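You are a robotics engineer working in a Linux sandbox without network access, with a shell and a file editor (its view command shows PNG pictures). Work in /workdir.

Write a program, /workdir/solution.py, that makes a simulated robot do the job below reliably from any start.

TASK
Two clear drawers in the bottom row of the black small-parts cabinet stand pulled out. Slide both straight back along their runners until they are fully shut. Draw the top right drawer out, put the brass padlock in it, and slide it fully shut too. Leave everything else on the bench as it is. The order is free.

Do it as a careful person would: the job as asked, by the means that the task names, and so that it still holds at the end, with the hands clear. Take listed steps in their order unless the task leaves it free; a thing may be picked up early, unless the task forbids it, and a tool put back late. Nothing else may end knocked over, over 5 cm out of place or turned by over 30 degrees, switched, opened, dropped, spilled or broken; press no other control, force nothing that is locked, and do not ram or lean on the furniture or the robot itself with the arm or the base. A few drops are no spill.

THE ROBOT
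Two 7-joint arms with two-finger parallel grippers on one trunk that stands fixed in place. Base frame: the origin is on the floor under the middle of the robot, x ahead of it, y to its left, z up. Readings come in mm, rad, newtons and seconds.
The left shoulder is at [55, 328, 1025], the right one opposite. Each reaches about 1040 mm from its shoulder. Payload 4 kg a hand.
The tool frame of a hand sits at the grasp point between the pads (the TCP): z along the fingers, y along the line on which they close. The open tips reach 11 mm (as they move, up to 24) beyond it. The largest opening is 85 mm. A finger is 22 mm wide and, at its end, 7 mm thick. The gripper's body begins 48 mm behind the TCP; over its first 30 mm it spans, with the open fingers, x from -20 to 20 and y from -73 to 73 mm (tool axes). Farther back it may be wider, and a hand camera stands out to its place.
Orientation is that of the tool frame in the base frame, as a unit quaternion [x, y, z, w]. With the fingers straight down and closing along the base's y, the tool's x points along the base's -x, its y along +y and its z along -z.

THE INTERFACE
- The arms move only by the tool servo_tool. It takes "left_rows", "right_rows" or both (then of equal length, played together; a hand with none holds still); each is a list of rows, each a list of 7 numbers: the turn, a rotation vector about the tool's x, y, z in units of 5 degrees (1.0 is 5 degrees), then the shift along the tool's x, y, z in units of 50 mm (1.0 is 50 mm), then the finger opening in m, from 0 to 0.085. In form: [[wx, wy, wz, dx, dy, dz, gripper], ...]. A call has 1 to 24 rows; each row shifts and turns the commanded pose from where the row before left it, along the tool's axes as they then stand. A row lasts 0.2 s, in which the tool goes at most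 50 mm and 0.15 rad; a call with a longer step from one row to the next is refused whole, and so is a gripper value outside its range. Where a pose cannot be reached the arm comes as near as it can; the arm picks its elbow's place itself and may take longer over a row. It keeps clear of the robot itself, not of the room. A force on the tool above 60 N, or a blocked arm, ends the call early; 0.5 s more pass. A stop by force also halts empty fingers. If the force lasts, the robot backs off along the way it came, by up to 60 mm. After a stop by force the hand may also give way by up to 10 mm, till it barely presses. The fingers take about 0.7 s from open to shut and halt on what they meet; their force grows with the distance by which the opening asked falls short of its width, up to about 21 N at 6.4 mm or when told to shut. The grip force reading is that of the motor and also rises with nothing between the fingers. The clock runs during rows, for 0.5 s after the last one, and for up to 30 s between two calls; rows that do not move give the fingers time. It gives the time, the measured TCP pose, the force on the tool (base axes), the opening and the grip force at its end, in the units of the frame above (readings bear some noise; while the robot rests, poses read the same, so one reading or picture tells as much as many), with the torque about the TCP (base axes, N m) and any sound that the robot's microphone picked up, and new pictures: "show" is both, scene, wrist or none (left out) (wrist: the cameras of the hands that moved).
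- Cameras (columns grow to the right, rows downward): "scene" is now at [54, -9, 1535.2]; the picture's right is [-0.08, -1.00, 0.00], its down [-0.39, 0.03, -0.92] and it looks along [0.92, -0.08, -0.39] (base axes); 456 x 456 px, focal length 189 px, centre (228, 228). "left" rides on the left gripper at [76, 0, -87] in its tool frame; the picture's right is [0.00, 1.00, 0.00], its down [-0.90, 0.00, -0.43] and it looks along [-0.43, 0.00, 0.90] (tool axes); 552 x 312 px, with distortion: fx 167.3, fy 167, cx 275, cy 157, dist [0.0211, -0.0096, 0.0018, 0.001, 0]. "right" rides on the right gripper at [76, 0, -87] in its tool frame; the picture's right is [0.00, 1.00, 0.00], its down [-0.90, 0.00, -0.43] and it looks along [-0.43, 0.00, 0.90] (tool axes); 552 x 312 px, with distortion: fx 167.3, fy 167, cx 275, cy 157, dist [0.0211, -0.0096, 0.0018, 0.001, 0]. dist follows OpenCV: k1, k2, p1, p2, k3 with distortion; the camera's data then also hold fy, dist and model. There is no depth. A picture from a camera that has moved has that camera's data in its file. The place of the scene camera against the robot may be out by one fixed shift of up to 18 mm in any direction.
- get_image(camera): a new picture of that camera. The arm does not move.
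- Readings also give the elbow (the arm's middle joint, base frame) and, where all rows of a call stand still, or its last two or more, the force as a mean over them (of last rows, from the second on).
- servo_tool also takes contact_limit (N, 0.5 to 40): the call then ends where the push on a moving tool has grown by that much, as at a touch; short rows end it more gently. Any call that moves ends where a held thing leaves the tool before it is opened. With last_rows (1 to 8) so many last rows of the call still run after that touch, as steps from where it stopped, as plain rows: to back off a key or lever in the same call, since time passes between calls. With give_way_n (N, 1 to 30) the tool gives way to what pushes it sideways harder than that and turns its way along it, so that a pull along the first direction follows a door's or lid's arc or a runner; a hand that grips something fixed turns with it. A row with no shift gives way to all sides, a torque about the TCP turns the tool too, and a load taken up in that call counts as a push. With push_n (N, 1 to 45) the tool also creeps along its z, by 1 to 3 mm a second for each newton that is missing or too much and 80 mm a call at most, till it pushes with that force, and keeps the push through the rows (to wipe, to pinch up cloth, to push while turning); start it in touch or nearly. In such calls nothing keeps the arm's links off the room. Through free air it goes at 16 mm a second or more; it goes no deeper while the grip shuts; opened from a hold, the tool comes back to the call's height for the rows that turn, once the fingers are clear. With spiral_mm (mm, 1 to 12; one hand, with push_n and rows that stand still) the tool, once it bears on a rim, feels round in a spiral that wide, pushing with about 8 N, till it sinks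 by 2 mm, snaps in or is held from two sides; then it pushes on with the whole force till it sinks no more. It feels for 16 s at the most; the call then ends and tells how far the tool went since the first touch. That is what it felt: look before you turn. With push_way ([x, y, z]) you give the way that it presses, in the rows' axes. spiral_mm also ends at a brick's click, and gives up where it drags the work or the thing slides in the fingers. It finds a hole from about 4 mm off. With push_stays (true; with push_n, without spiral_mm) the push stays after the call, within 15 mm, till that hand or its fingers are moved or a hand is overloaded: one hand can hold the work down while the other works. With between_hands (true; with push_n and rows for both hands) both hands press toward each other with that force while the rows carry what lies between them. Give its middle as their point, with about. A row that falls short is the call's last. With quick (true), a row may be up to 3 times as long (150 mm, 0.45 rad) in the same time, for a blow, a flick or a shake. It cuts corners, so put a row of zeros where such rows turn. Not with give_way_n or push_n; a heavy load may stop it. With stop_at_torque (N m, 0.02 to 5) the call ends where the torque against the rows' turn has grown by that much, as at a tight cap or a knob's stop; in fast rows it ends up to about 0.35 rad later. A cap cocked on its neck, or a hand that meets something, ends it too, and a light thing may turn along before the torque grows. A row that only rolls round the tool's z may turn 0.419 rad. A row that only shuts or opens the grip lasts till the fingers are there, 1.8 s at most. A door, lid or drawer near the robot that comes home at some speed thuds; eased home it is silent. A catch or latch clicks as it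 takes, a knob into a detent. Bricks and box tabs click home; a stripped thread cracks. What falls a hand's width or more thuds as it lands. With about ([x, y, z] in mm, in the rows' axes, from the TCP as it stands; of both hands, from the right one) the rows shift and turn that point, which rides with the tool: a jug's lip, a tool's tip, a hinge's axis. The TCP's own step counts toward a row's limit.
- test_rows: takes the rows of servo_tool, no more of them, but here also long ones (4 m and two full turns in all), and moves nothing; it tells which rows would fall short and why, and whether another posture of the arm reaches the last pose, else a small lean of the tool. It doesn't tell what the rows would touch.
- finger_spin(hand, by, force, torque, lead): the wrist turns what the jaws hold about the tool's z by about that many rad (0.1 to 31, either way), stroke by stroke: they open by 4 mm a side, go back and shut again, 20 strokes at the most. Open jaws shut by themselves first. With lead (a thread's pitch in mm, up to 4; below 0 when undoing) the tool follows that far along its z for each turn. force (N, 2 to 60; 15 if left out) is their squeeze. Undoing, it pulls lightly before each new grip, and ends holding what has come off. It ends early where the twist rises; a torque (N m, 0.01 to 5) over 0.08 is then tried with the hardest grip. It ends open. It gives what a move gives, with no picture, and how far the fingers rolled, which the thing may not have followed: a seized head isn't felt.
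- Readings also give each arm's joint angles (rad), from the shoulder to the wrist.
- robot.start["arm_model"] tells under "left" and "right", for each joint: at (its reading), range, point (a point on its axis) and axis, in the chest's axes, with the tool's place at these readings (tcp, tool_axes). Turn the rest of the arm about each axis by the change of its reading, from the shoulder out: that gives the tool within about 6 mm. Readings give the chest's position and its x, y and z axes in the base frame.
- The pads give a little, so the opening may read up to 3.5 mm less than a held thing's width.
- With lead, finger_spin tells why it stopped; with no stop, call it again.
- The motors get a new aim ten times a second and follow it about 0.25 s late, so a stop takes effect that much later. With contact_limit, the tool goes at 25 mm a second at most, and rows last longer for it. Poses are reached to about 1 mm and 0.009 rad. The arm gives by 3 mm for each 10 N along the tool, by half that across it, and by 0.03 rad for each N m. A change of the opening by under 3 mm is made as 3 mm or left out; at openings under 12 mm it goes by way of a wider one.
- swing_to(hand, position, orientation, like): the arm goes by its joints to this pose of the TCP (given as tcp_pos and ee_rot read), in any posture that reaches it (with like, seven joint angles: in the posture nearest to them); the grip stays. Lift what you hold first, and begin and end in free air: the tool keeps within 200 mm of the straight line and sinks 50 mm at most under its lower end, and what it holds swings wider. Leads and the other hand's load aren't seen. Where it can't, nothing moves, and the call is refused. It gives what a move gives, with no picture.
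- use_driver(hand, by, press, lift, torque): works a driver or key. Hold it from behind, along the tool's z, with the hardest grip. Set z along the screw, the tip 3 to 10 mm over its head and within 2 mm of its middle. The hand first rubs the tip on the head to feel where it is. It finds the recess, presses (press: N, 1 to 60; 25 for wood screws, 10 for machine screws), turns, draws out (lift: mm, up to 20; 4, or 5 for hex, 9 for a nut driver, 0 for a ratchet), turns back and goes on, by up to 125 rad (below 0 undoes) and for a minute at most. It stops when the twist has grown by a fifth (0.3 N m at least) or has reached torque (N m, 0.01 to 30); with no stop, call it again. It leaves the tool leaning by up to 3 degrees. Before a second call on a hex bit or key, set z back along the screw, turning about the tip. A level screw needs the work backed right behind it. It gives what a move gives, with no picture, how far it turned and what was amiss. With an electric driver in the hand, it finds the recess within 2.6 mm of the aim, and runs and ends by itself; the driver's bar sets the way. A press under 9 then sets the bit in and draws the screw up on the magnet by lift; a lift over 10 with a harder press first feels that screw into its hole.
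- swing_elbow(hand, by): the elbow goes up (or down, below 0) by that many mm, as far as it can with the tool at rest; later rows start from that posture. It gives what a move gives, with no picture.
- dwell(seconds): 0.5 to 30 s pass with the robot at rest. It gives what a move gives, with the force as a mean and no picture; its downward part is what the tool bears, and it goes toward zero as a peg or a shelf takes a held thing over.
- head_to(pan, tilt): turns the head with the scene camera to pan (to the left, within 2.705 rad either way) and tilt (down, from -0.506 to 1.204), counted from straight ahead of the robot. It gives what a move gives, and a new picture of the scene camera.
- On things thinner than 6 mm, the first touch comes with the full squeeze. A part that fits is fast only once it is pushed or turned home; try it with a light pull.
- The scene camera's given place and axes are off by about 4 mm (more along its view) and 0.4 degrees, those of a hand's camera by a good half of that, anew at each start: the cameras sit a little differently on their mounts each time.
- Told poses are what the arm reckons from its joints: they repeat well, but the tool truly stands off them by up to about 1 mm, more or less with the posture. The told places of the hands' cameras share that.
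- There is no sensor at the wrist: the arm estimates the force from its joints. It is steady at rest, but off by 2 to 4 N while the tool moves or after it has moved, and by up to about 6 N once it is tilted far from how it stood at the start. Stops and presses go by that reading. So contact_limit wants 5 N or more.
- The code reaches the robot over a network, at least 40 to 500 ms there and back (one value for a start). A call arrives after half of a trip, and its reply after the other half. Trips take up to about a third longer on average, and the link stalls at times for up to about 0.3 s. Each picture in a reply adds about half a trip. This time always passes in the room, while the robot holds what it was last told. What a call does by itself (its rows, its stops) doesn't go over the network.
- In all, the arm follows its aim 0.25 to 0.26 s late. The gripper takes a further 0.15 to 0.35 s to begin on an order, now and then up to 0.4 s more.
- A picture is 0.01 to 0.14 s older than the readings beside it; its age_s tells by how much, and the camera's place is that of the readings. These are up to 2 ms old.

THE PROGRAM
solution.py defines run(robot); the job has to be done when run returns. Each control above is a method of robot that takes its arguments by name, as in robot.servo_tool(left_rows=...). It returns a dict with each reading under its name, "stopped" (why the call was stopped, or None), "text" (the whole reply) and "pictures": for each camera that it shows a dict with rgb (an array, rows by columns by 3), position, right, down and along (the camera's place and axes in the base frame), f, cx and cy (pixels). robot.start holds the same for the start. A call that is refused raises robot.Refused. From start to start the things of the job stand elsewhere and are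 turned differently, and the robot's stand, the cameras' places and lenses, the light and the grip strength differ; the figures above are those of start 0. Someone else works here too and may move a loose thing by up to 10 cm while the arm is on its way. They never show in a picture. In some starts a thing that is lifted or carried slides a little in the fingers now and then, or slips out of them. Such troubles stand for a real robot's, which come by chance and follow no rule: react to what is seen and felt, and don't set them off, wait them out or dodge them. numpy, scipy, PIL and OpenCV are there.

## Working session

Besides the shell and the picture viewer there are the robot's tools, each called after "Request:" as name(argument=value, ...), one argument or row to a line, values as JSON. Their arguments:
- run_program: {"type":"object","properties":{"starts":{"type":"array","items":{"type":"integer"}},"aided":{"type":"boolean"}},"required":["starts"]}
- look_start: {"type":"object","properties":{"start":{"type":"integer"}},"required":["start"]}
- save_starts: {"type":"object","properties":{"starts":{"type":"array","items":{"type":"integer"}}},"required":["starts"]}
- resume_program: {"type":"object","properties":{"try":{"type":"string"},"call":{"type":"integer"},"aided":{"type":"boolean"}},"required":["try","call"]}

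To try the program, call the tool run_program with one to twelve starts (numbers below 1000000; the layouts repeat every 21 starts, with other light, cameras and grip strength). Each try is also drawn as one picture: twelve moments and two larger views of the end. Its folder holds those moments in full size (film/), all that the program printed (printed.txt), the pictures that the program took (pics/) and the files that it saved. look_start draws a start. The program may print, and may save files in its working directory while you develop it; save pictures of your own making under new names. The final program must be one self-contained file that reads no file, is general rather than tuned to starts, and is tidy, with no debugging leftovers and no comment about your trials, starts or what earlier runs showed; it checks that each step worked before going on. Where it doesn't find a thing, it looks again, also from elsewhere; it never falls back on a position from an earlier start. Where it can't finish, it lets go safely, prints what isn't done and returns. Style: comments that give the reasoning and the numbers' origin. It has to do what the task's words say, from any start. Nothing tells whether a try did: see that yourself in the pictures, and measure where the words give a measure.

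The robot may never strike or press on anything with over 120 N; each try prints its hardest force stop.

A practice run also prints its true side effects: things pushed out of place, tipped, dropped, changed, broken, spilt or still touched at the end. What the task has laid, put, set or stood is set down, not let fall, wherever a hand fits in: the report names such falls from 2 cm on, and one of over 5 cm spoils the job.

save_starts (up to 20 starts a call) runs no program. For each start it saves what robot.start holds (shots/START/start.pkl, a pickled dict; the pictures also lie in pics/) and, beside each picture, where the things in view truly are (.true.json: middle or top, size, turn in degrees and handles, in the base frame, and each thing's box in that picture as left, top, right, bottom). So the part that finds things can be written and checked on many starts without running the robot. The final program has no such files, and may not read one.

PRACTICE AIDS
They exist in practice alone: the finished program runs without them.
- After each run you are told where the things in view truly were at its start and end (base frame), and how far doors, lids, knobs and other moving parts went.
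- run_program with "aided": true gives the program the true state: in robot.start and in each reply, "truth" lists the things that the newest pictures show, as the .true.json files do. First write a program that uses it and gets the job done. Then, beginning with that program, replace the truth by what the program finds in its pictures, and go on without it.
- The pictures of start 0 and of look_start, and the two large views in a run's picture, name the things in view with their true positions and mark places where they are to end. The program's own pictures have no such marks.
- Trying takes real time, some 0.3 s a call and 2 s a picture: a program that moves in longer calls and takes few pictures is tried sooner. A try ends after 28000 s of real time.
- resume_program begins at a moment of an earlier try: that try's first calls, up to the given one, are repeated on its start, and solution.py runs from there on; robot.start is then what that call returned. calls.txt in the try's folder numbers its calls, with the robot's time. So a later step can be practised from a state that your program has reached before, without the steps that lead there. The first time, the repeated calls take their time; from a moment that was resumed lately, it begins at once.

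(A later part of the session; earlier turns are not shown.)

```bash
cd /workdir && ls -la . src dev && wc -l src/*.py && cat src/a_head.py src/b_robot.py src/c_body.py
```

```text
.:
total 60
drwxr-xr-x  9 agent agent  4096 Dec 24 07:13 .
drwxr-xr-x 22 root  root   4096 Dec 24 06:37 ..
drwxr-xr-x  2 agent agent  4096 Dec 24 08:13 dev
drwxr-xr-x  2 agent agent  4096 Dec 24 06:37 pics
drwxr-xr-x 22 agent agent  4096 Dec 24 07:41 runs
drwxr-xr-x 42 agent agent  4096 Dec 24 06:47 shots
-rw-r--r--  1 agent agent 21597 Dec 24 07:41 solution.py
drwxr-xr-x  2 agent agent  4096 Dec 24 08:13 src
drwxr-xr-x  3 agent agent  4096 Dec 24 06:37 start0
drwxr-xr-x  2 agent agent  4096 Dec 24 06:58 view

dev:
total 92
drwxr-xr-x 2 agent agent 4096 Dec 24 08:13 .
drwxr-xr-x 9 agent agent 4096 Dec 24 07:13 ..
-rw-r--r-- 1 agent agent 2408 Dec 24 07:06 base0.py
-rw-r--r-- 1 agent agent 1111 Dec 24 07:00 cam.py
-rw-r--r-- 1 agent agent 2143 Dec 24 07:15 collect.py
-rw-r--r-- 1 agent agent 1104 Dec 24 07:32 exp1.py
-rw-r--r-- 1 agent agent  373 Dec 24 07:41 exp2.py
-rw-r--r-- 1 agent agent 1597 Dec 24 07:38 exp_common.py
-rw-r--r-- 1 agent agent 2265 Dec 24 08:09 lib.py
-rw-r--r-- 1 agent agent  650 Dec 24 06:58 mont.py
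-rw-r--r-- 1 agent agent  802 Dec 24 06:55 summ.py
-rw-r--r-- 1 agent agent  204 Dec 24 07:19 t1.py
-rw-r--r-- 1 agent agent  588 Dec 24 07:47 t10.py
-rw-r--r-- 1 agent agent  291 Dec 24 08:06 t11.py
-rw-r--r-- 1 agent agent 2619 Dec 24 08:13 t12.py
-rw-r--r-- 1 agent agent  443 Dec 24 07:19 t2.py
-rw-r--r-- 1 agent agent  902 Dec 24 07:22 t3.py
-rw-r--r-- 1 agent agent 2103 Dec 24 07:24 t4.py
-rw-r--r-- 1 agent agent  858 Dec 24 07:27 t5.py
-rw-r--r-- 1 agent agent  614 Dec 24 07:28 t6.py
-rw-r--r-- 1 agent agent 1428 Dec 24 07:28 t7.py
-rw-r--r-- 1 agent agent 1204 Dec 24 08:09 t8.py
-rw-r--r-- 1 agent agent  703 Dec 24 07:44 t9.py

src:
total 72
drwxr-xr-x 2 agent agent  4096 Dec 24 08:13 .
drwxr-xr-x 9 agent agent  4096 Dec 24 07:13 ..
-rw-r--r-- 1 agent agent   512 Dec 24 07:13 a_head.py
-rw-r--r-- 1 agent agent  7839 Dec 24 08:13 b_robot.py
-rw-r--r-- 1 agent agent  8192 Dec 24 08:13 c_body.py
-rw-r--r-- 1 agent agent  4474 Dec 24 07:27 d_cabinet.py
-rw-r--r-- 1 agent agent  6198 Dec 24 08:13 e_bench.py
-rw-r--r-- 1 agent agent  4529 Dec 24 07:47 f_lock.py
-rw-r--r-- 1 agent agent  5331 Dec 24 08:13 g_room.py
-rw-r--r-- 1 agent agent 10960 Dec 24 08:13 h_plans.py
   18 src/a_head.py
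  159 src/b_robot.py
  172 src/c_body.py
   84 src/d_cabinet.py
  109 src/e_bench.py
   86 src/f_lock.py
   86 src/g_room.py
  200 src/h_plans.py
  914 total
"""Shut two drawers of a small-parts cabinet and lock the padlock away in a third.

Lengths are in mm and angles in degrees (joint angles in rad). Points are in the
robot's base frame unless a name or comment says otherwise.
"""
import itertools

import cv2
import numpy as np
from scipy import ndimage, optimize
from scipy.spatial.transform import Rotation

UP = np.array([0.0, 0.0, 1.0])
SIDES = ("left", "right")


class Stuck(Exception):
    """A step did not work and cannot be mended where it happened."""


# ------------------------------------------------------------------ the robot

OPEN = 85.0                              # largest opening of the fingers
PAD = 11.0                               # half the width of a finger
CAMERA_AT = np.array([76.0, 0.0, -87.0])  # hand camera, in the tool frame
CAMERA_DIP = 25.5                        # its view leans this far toward the fingers


def level(heading):
    """The horizontal unit vector of a heading."""
    a = np.radians(heading)
    return np.array([np.cos(a), np.sin(a), 0.0])


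def heading_of(vector):
    return np.degrees(np.arctan2(vector[1], vector[0]))


def wrapped(angle, period=360.0):
    return (angle + period / 2) % period - period / 2


def attitude(heading, pitch):
    """Tool axes (columns) with the fingers `pitch` below level and closing level.

    The camera is on top, or ahead when the fingers point straight down.
    """
    p = np.radians(pitch)
    z = level(heading) * np.cos(p) - UP * np.sin(p)
    x = level(heading) * np.sin(p) + UP * np.cos(p)
    return np.column_stack([x, level(heading - 90), z])


def tip_reach(opening):
    """How far the fingertips stand beyond the TCP.

    Each finger swings on a 57.5 mm link, so the tips go from 11 mm when open to
    24 mm when shut.
    """
    return np.sqrt(57.5 ** 2 - (opening / 2 - 5.5) ** 2) - 33.0


def tip_pose(tip, tool, opening):
    """The pose that brings the point between the fingertips to `tip`."""
    return tip - tool[:, 2] * tip_reach(opening), tool


def view_pose(target, distance, heading, dip):
    """The pose that shows a target 12 degrees above the picture's middle, clear of the fingers."""
    tool = attitude(heading, dip + 12 - CAMERA_DIP)
    return target - distance * attitude(heading, dip)[:, 2] - tool @ CAMERA_AT, tool


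def hand_spheres(opening):
    """Spheres (x, y, z, radius; tool frame) round hand and wrist, pads first.

    The sizes are read off pictures of one hand taken with the other's camera.
    """
    tip, half, part = tip_reach(opening), opening / 2, opening / OPEN
    knuckle = np.array([half + 21, tip - 47])
    crank = np.array([52 + 9 * part, -62 - 18 * part])
    links = [np.array([half + 8, tip - 42]), knuckle, (knuckle + crank) / 2, crank]
    signs = list(itertools.product((-1, 1), repeat=2))
    spheres = [(5.5 * i, (half + 3.5) * j, tip - d, 6) for d in (6, 18, 30) for i, j in signs]
    spheres += [(8 * i, y * j, z, 12) for y, z in links for i, j in signs]
    spheres += [(9 * i, (half / 2 + 10) * j, tip / 2 - 56, 12) for i, j in signs]   # inner links
    spheres += [(10 * i, y, -78, 23) for y in (-18, 0, 18) for i in (-1, 1)]  # palm
    spheres += [(80, 0, -96, 21), (55, 0, -113, 10)]                          # camera, stalk
    spheres += [(-41, 6 * i, -98 + 10 * j, 16) for i, j in signs]             # box opposite it
    spheres += [(55, y, -151, 15) for y in (-34, -12, 12, 34)]                # wrist module
    spheres += [(0, 0, z, 39) for z in (-120, -150, -180, -210)]
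    spheres += [(0, 0, -245, 42), (0, 0, -280, 47), (0, 0, -310, 48)]         # wrist joint
    return np.array(spheres, float)


PADS = 12      # so many of the spheres make the two pads


class Arm:
    """Kinematics of one arm. Every method works on many postures at once."""

    def __init__(self, start, side):
        model = start["arm_model"][side]
        chest, axes = np.array(start["chest position"]), np.array(start["chest axes"])
        self.zero = np.array(model["at"])
        self.low, self.high = np.array(model["range"]).T
        self.points = chest + np.array(model["point"]) @ axes
        self.axes = np.array(model["axis"]) @ axes
        self.tcp = chest + np.array(model["tcp"]) @ axes
        self.tool = (np.array(model["tool_axes"]) @ axes).T
        self.shoulder = self.points[1]
        self.upper, self.fore, self.hand = (np.linalg.norm(a - b) for a, b in (
            (self.points[3], self.points[1]), (self.points[5], self.points[3]), (self.tcp, self.points[5])))

    def within_reach(self, places, tools):
        """A quick test: the wrist is short of full stretch, and not over the shoulder's axis."""
        wrist = places - self.hand * tools[:, :, 2] - self.shoulder
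        return (np.linalg.norm(wrist, axis=1) < self.upper + self.fore - 8) & (np.hypot(*wrist.T[:2]) > 100)

    def forward(self, q):
        """TCP, tool axes, and each joint's point and axis for postures q (n x 7)."""
        turned = np.tile(np.eye(3), (len(q), 1, 1))
        shift = np.zeros((len(q), 3))
        points, axes = [], []
        for j in range(7):
            points.append(turned @ self.points[j] + shift)
            axes.append(turned @ self.axes[j])
            turn = Rotation.from_rotvec(axes[j] * (q[:, j:j + 1] - self.zero[j])).as_matrix()
            turned = turn @ turned
            shift = (turn @ (shift - points[j])[..., None])[..., 0] + points[j]
        return turned @ self.tcp + shift, turned @ self.tool, np.stack(points, 1), np.stack(axes, 1)

    def inverse(self, places, tools):
        """Elbow-up postures for tool poses, and which of them are sound.

        The arm is first laid out in the upright plane through shoulder and wrist,
        then damped Newton steps close the rest. A sound posture keeps 0.15 rad
        from every stop, so the arm is also a little short of full stretch.
        """
        upper, fore = self.upper, self.fore
        wrist = places - self.hand * tools[:, :, 2] - self.shoulder
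        span = np.clip(np.linalg.norm(wrist, axis=1), upper - fore + 1, upper + fore - 1)
        q = np.zeros((len(places), 7))
        q[:, 0] = np.arctan2(wrist[:, 1], wrist[:, 0]) * self.axes[0, 2]
        q[:, 1] = (np.arctan2(np.hypot(*wrist.T[:2]), wrist[:, 2])
                   - np.arccos((upper ** 2 + span ** 2 - fore ** 2) / (2 * upper * span)))
        q[:, 3] = np.arccos((span ** 2 - upper ** 2 - fore ** 2) / (2 * upper * fore))
        ahead = np.sum(tools[:, :2, 2] * wrist[:, :2], 1) / np.hypot(*wrist.T[:2])
        q[:, 5] = np.arctan2(ahead, tools[:, 2, 2]) % (2 * np.pi) - q[:, 1] - q[:, 3]
        _, tool, _, axes = self.forward(q)
        q[:, 6] = np.arctan2(np.sum(np.cross(tool[:, :, 0], tools[:, :, 0]) * axes[:, 6], 1),
                             np.sum(tool[:, :, 0] * tools[:, :, 0], 1))
        lever = 300.0     # weighs a turn against a shift: about the hand's length
        for _ in range(25):
            place, tool, points, axes = self.forward(q)
            turn = Rotation.from_matrix(tools @ tool.transpose(0, 2, 1)).as_rotvec()
            error = np.hstack([(places - place) / lever, turn])
            jacobian = np.concatenate([np.cross(axes, place[:, None] - points) / lever, axes], 2)
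            jacobian[:, 2] *= 0.3      # the upper arm's roll lowers the elbow: spare it
            normal = jacobian.transpose(0, 2, 1) @ jacobian + 2e-3 * np.eye(6)
            step = (jacobian @ np.linalg.solve(normal, error[..., None]))[..., 0]
            step[:, 2] *= 0.3
            step /= np.maximum(1.0, np.abs(step).max(1, keepdims=True) / 0.4)
            q = np.clip(q + step, self.low + 0.15, self.high - 0.15)
        return q, np.linalg.norm(error, axis=1) * lever < 1.0

    def spheres(self, q, opening, pose=None):
        """Centres (n x m x 3) and radii of spheres round hand, forearm and upper arm."""
        place, tool, points, _ = self.forward(q)
        if pose is not None:
            place, tool = pose
        hand = hand_spheres(opening)
        centres = [place[:, None] + hand[:, :3] @ tool.transpose(0, 2, 1)]
        parts = np.linspace(0, 1, 7)[1:, None]
        for a, b in ((5, 3), (3, 1)):
            centres.append(points[:, a:a + 1] + parts * (points[:, b:b + 1] - points[:, a:a + 1]))
        return np.concatenate(centres, 1), np.r_[hand[:, 3], np.full(2 * len(parts), 50.0)]


def between(a, b, count):
    """`count` poses on the straight way from pose a (left out) to pose b."""
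    turn = Rotation.from_matrix(a[1].T @ b[1]).as_rotvec()
    return [(a[0] + (b[0] - a[0]) * s, a[1] @ Rotation.from_rotvec(turn * s).as_matrix())
            for s in np.arange(1, count + 1) / count]


def angle_between(tool_a, tool_b):
    return np.degrees(Rotation.from_matrix(tool_a.T @ tool_b).magnitude())


def fine_steps(poses, step, turn):
    """The way through `poses`, cut into steps of at most `step` mm and `turn` degrees."""
    way = [poses[0]]
    for a, b in zip(poses, poses[1:]):
        count = np.ceil(max(np.linalg.norm(b[0] - a[0]) / step, angle_between(a[1], b[1]) / turn, 1))
        way += between(a, b, int(count))
    return way


def stacked(poses):
    return np.array([p[0] for p in poses]), np.array([p[1] for p in poses])


class Picture:
    """One picture with its camera, and a mask of what the robot's arms leave in view."""

    def __init__(self, data, own_spheres, shift=0.0):
        self.rgb = np.asarray(data["rgb"], np.float32)
        self.place = np.array(data["position"], float) + shift
        self.axes = np.array([data["right"], data["down"], data["along"]], float)
        self.focal = np.array([data["f"], data.get("fy", data["f"])])
        self.middle = np.array([data["cx"], data["cy"]])
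        self.lens = np.array(data.get("dist", np.zeros(5)), float)
        self.shade = np.log(self.rgb.mean(2) + 10)      # on a log scale, contrasts hold in any light
        rows, columns = np.indices(self.shade.shape)
        pixels = np.dstack([columns, rows]).reshape(-1, 1, 2).astype(np.float32)
        matrix = np.array([[self.focal[0], 0, self.middle[0]], [0, self.focal[1], self.middle[1]], [0, 0, 1]])
        flat = cv2.undistortPoints(pixels, matrix, self.lens).reshape(*self.shade.shape, 2)
        rays = np.dstack([flat, np.ones_like(self.shade)]) @ self.axes
        self.rays = rays / np.linalg.norm(rays, axis=2, keepdims=True)
        self.clear = np.ones(self.shade.shape, bool)
        for centre, radius in zip(*own_spheres):
            way = centre - self.place
            if np.linalg.norm(way) > radius + 25:      # not the camera's own housing
                self.clear &= self.rays @ way < np.sqrt(way @ way - (radius + 1) ** 2)

    def pixels(self, points):
        """Where points fall in the picture; far outside it if they are not in view."""
        local = (points - self.place) @ self.axes.T
        depth = np.maximum(local[..., 2], 1e-3)
        x, y = local[..., 0] / depth, local[..., 1] / depth
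        k1, k2, p1, p2, k3 = self.lens
        r2 = x * x + y * y
        ahead = r2 < 4.5      # past the picture's corners the lens formula folds back
        r2 = np.minimum(r2, 4.5)
        bend = 1 + r2 * (k1 + r2 * (k2 + r2 * k3))
        bent = np.stack([x * bend + 2 * p1 * x * y + p2 * (r2 + 2 * x * x),
                         y * bend + 2 * p2 * x * y + p1 * (r2 + 2 * y * y)], -1)
        return np.where(ahead[..., None], self.middle + self.focal * bent, -1e3).astype(np.float32)

    def sample(self, layer, points):
        """A layer of this picture at points (rows x columns x 3), and where it holds."""
        at = self.pixels(points)
        values = cv2.remap(np.asarray(layer, np.float32), at, None, cv2.INTER_LINEAR)
        seen = cv2.remap(self.clear.astype(np.float32), at, None, cv2.INTER_LINEAR) > 0.99
        return values, seen


def camera_shift(views):
    """How far a hand camera sits from its told place (tool frame), from its open fingers.

    The mount is out by a few mm, which matters next to a 22 mm pad. The pads are a
    target at a known place: each has a dark inner face with a lighter outline.
    `views` pairs pictures with the hand's pose.
    """
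    edges = (((PAD, 42.5, 2), (PAD, 42.5, -24), (1, 0, 0)), ((-PAD, 42.5, 2), (-PAD, 42.5, -24), (-1, 0, 0)),
             ((6, 42.5, 11), (-6, 42.5, 11), (0, 0, 1)), ((PAD, 43.5, -26.5), (PAD, 47.5, -26.5), (0, 0, 1)))
    light, dark = (np.vstack([(np.linspace(a, b, 8) + sign * np.array(outward)) * (1, finger, 1)
                              for a, b, outward in edges for finger in (-1, 1)]) for sign in (1, -1))
    best = np.zeros(3)
    for span in (np.arange(-10, 10.1, 1.0), np.arange(-1.5, 1.6, 0.25)):
        shifts = best + np.array(list(itertools.product(span, repeat=3)))
        contrast = 0.0
        for picture, (place, tool) in views:
            for points, sign in ((light, 1), (dark, -1)):
                contrast += sign * picture.sample(picture.shade, place + (points - shifts[:, None]) @ tool.T)[0].mean(1)
        best = shifts[np.argmax(contrast)]
    return best


class Body:
    """The robot's controls in terms of poses: (place of the TCP, tool axes as columns)."""

    def __init__(self, robot):
        self.robot = robot
        self.reply = robot.start
        self.arms = {side: Arm(robot.start, side) for side in SIDES}
        self.asked = {side: OPEN for side in SIDES}
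        self.camera_shift = {side: np.zeros(3) for side in SIDES}

    def pose(self, side):
        return (np.array(self.reply[side + "_tcp_pos"], float),
                Rotation.from_quat(self.reply[side + "_ee_rot"]).as_matrix())

    def joints(self, side):
        return np.array(self.reply[side + "_joint angles"], float)

    def opening(self, side):
        return self.reply[side + "_gripper_width"]

    def tip(self, side):
        """The point between the fingertips."""
        place, tool = self.pose(side)
        return place + tool[:, 2] * tip_reach(self.opening(side))

    def spheres(self, side):
        centres, radii = self.arms[side].spheres(
            self.joints(side)[None], self.opening(side), stacked([self.pose(side)]))
        return centres[0], radii

    def picture(self, camera):
        data = self.robot.get_image(camera=camera)["pictures"][camera]
        shift = self.pose(camera)[1] @ self.camera_shift[camera] if camera in SIDES else 0.0
        return Picture(data, [np.concatenate(both) for both in zip(*map(self.spheres, SIDES))], shift)

    def grip(self, side, opening):
        """Set the fingers and return the opening that they come to."""
        if opening != self.asked[side]:
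            self.asked[side] = opening
            self.reply = self.robot.servo_tool(**{side + "_rows": [[0.0] * 6 + [opening / 1000]]})
        return self.opening(side)

    def rows(self, side, poses, step):
        way = fine_steps([self.pose(side), *poses], step, min(5.0, step / 4))
        return [[*(Rotation.from_matrix(a[1].T @ b[1]).as_rotvec(degrees=True) / 5),
                 *(a[1].T @ (b[0] - a[0]) / 50), self.asked[side] / 1000]
                for a, b in zip(way, way[1:])]

    def glide(self, side, poses, step=25.0, touch=None):
        """Go straight through poses, `step` mm a row; False if the hand does not get there.

        With `touch` the hand stops where it meets that many newtons.
        """
        rows = self.rows(side, poses, step)
        limit = {"contact_limit": touch} if touch else {}
        for first in range(0, len(rows), 24):
            self.reply = self.robot.servo_tool(**{side + "_rows": rows[first:first + 24]}, **limit)
            if self.reply["stopped"]:
                return False
        return self.is_at(side, poses[-1])

    def shift(self, side, by, step=25.0, touch=None):
        place, tool = self.pose(side)
        return self.glide(side, [(place + by, tool)], step, touch)

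    def swing(self, side, pose, posture):
        """Go by the joints to a pose; False if the robot declines or does not get there."""
        try:
            self.reply = self.robot.swing_to(
                hand=side, position=pose[0].tolist(), like=posture.tolist(),
                orientation=Rotation.from_matrix(pose[1]).as_quat().tolist())
        except self.robot.Refused:
            return False
        return self.is_at(side, pose)

    def is_at(self, side, pose):
        # Poses are reached to about 1 mm and half a degree; several times that is a miss.
        place, tool = self.pose(side)
        return np.linalg.norm(place - pose[0]) < 5 and angle_between(tool, pose[1]) < 2.5
```

```bash
cd /workdir && cat src/d_cabinet.py src/e_bench.py
```

```text
# ---------------------------------------------------------------- the cabinet

# The cabinet's build, measured on pictures of it and by touch.
CABINET = np.array([400.0, 156.0, 300.0])   # width, depth, height
COLUMNS = 97.0 * (np.arange(4) - 1.5)       # drawer middles, to the right of the middle
ROWS = 38.0 + 73.0 * np.arange(4)           # drawer middles, above the bench
FRONT = np.array([88.0, 62.0])              # a drawer's front, flush with the frame when shut
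TAB = np.array([56.0, 16.0, 6.0])           # its tab: width, depth, height above the middle
TRAVEL = 125.0                              # a drawer stops this far out
BARS = -5.5                                 # the dark gaps look as if this far behind the face
FLOOR, RIM = -26.0, 32.0                    # its floor and rim, from its middle


class Cabinet:
    """The cabinet's frame: from the foot of its face to the right, outward and up."""

    def __init__(self, origin, heading):
        self.origin = np.asarray(origin, float)
        self.heading = heading          # the way in which the drawers shut
        self.axes = np.array([level(heading - 90), -level(heading), UP])

    def world(self, right, out, up):
        return self.origin + np.stack(np.broadcast_arrays(right, out, up), -1) @ self.axes

    def local(self, points):
        return (points - self.origin) @ self.axes.T


def face_pattern(step):
    """Grid over the face (right, up) and its look: pale fronts between black bars."""
    right, up = np.meshgrid(np.arange(-194, 195, step), np.arange(2, 295, step))
    inside = np.minimum(FRONT[0] / 2 - np.abs(right[..., None] - COLUMNS).min(2),
                        FRONT[1] / 2 - np.abs(up[..., None] - ROWS).min(2))
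    return right, up, np.clip(0.5 + inside / (2 * step), 0, 1).astype(np.float32)


def spot_cabinet(pictures):
    """Try every upright plane within reach for the grid of drawers, in all pictures at once."""
    step = 6.0
    pattern = face_pattern(step)[2]
    flats = []
    for picture in pictures:
        matrix = np.array([[picture.focal[0], 0, picture.middle[0]],
                           [0, picture.focal[1], picture.middle[1]], [0, 0, 1]])
        flats.append((cv2.undistort(picture.shade, matrix, picture.lens), matrix @ picture.axes, picture.place))
    best = (-1.0, None)
    for heading, distance in itertools.product(np.arange(-90, 91, 7.5), np.arange(150, 1200, 15.0)):
        plane = Cabinet(level(heading) * distance + level(heading + 90) * 1200 + UP * 650, heading)
        score = 0.0
        for flat, camera, place in flats:
            if plane.local(place)[1] > 100:       # only a camera in front of the face sees it
                mapping = camera @ np.column_stack([plane.axes[0] * step, UP * step, plane.origin - place])
                face = cv2.warpPerspective(flat, mapping, (400, 125), borderMode=cv2.BORDER_REPLICATE,
                                           flags=cv2.INTER_LINEAR | cv2.WARP_INVERSE_MAP)
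                score = score + cv2.matchTemplate(face, pattern, cv2.TM_CCOEFF_NORMED).clip(0) / len(flats)
        if np.max(score) > best[0]:
            row, column = np.unravel_index(np.argmax(score), np.shape(score)) if np.ndim(score) else (0, 0)
            best = (np.max(score), Cabinet(plane.world(column * step + 194, 0, row * step - 2), heading))
    return best[1]


def fit_cabinet(cabinet, pictures):
    """Shift and turn the grid till it lies best on the bars; gives it and its correlation."""
    def moved(change):
        return Cabinet(cabinet.world(*change[:3]), cabinet.heading + change[3] / 3.5)   # mm at its ends

    def misfit(change, right, up, pattern, layers):
        points = moved(change).world(right, BARS, up)
        total = count = 0.0
        for picture, layer in zip(pictures, layers):
            values, seen = picture.sample(layer, points)
            if seen.mean() > 0.3:
                total += np.corrcoef(values[seen], pattern[seen])[0, 1] * seen.sum()
                count += seen.sum()
        return -total / max(count, 1)

    for step, blur in ((6.0, 1.2), (2.0, 0.5)):
        layers = [cv2.GaussianBlur(picture.shade, (0, 0), blur) for picture in pictures]
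        best = optimize.minimize(misfit, np.zeros(4), (*face_pattern(step), layers), method="Nelder-Mead",
                                 options={"initial_simplex": np.eye(5, 4, -1) * step, "xatol": 0.1, "fatol": 1e-4})
        cabinet = moved(best.x)
    return cabinet, -best.fun


# ------------------------------------------------------------------ the bench


def compare_with_wood(picture, cabinet):
    """Give a picture the layers `wood` (bare bench), `brass` and `steel` (0 to 1).

    Light and colour cast differ from camera to camera, so each pixel is held against
    the wood around it, as log ratios: warmth (red over blue), yellowness (green over
    the other two) and brightness. Their units are what the wood's grain stays within.
    """
    logs = np.log(cv2.GaussianBlur(picture.rgb, (0, 0), 0.7) + 8)
    colour = logs @ np.array([[1, 0, -1], [-0.5, 1, -0.5], [1 / 3] * 3], np.float32).T
    dip = np.minimum(picture.rays[..., 2:], -0.01)
    lands = cabinet.local(picture.place + picture.rays * (cabinet.origin[2] - picture.place[2]) / dip)
    sample = colour[picture.clear & (np.abs(lands[..., :2] - (-350, 150)) < (650, 300)).all(2)]
    if len(sample) < 1000:
        picture.wood = np.zeros_like(picture.clear)
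        picture.yellow = picture.brass = picture.steel = np.zeros_like(picture.shade)
        return
    usual = np.median(sample[sample[:, 0] > np.percentile(sample[:, 0], 80) - 0.15], 0)   # wood is the warm part
    likely = picture.clear & (np.abs(colour - usual) < (0.25, 0.08, 0.7)).all(2)
    wood = likely & (np.abs(colour - usual - (0.03, 0, 0)) < (0.08, 0.04, 0.4)).all(2)
    for _ in range(4):      # the wood grows out over shadows and sheen, but not over edges
        weight = cv2.GaussianBlur(wood.astype(np.float32), (0, 0), 9)[..., None]
        around = (cv2.GaussianBlur(colour * wood[..., None], (0, 0), 9) + 0.01 * usual) / (weight + 0.01)
        off = (colour - around) / (0.09, 0.04, 0.25)
        wood = likely & (np.linalg.norm(off, axis=2) < 1)
    blobs, _ = ndimage.label(~wood)
    pixel_area = ((cabinet.origin[2] - picture.place[2]) / dip[..., 0] / picture.focal[0]) ** 2
    things = ~wood & (np.bincount(blobs.ravel(), pixel_area.ravel())[blobs] > 200)      # less is a speck of paint
    picture.wood = cv2.morphologyEx(things.astype(np.uint8), cv2.MORPH_CLOSE, np.ones((5, 5), np.uint8)) == 0
    # In these units brass is 3 yellower than the wood and yellow plastic over 5. Where
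    # brass mirrors a lamp it is white instead. Steel is 2.7 colder and not yellow.
    warmth, yellowness, brightness = off.transpose(2, 0, 1)
    picture.yellow = np.clip(np.minimum(yellowness - 0.75, 6.0 - yellowness) / 1.5, 0, 1)
    glare = np.clip(-1.0 - warmth, 0, 1) * np.clip(2 * brightness - 0.6, 0, 1)
    picture.brass = np.maximum(picture.yellow, glare)
    picture.steel = np.clip(-warmth / 2.5, 0, 1) * (1 - picture.yellow)


class Bench:
    """What stands on the bench, as a grid of cells in the cabinet's frame.

    There is no depth, but a cell that a camera sees bare wood through is empty. What
    no picture has cleared counts as filled, so the map errs on the safe side.
    """

    CELL = 5.0
    LOW = np.array([-1000.0, -155.0, 0.0])     # from the wall to beyond the front edge,
    SHAPE = (280, 150, 42)                     # and up past bottles and cans

    def __init__(self, cabinet):
        self.cabinet = cabinet
        self.filled = np.ones(self.SHAPE, bool)
        self.seen_bare = np.zeros(self.SHAPE[:2])
        self.seen = np.zeros(self.SHAPE[:2])
        self.floor = self.LOW + self.CELL * np.dstack([*np.indices(self.SHAPE[:2]), np.zeros(self.SHAPE[:2])])
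        self.ground = cabinet.origin + self.floor @ cabinet.axes

    def add(self, picture):
        compare_with_wood(picture, self.cabinet)
        wood, seen = picture.sample(picture.wood, self.ground)
        self.seen += seen
        self.seen_bare += seen & (wood > 0.5)
        cells = np.argwhere(self.filled)
        points = self.cabinet.origin + (self.LOW + self.CELL * cells) @ self.cabinet.axes
        near = np.linalg.norm(points - picture.place, axis=1) < 5.5 * picture.focal[0]   # 5.5 mm a pixel
        columns, rows = np.round(picture.pixels(points)).astype(int).T
        inside = near & (rows >= 0) & (rows < picture.wood.shape[0]) & (columns >= 0) & (columns < picture.wood.shape[1])
        self.filled[tuple(cells[inside][picture.wood[rows[inside], columns[inside]]].T)] = False

    def bare(self):
        """The ground that most pictures show as wood; in the others something hides it."""
        return self.seen_bare > 0.5 * self.seen

    def outline(self):
        """The bench top: the convex outline of the largest stretch that is mostly seen bare."""
        labels, _ = ndimage.label(self.bare() & (self.seen_bare >= 2))
        stretch = np.argwhere(labels == 1 + np.argmax(np.bincount(labels.ravel(), minlength=2)[1:]))
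        top = np.zeros(self.SHAPE[:2], np.uint8)
        if len(stretch):
            cv2.fillConvexPoly(top, cv2.convexHull(stretch[:, ::-1].astype(np.int32)), 1)
        return top > 0

    def pulled_out(self, column):
        """How far from the face the bench stays hidden before a bottom drawer."""
        lane = np.abs(self.floor[:, 0, 0] - COLUMNS[column]) < 25
        outs = self.floor[0, :, 1]
        bare = (outs > 10) & (self.seen_bare[lane].sum(0) > 0.4 * self.seen[lane].sum(0))
        return min(outs[bare].min(initial=np.inf), TRAVEL)

    def things(self, leave_out):
        """The filled cells that belong to something standing on the bench.

        The cabinet and its drawers are known better than this, and so is what
        `leave_out` (a mask of the ground) covers. Filled air with no foot under it is
        merely unseen, but for an overhang of a handle's size.
        """
        right, out, _ = self.floor.transpose(2, 0, 1)
        known = leave_out | ((np.abs(right) < CABINET[0] / 2 + 10) & (out < TRAVEL + TAB[1]))
        filled = self.filled & (ndimage.binary_erosion(self.outline(), iterations=2) & ~known)[..., None]
        # The foot of a glossy thing mirrors the wood, so its lowest 40 mm may be missing.
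        filled[:, :, :8] = np.logical_or.accumulate(filled[:, :, 7::-1], 2)[:, :, ::-1]
        standing = np.logical_and.accumulate(filled, 2) & ~self.bare()[..., None]
        things = standing | filled & ndimage.maximum_filter(standing, (9, 9, 1))
        things[:, :, 0] = False
        return things
```

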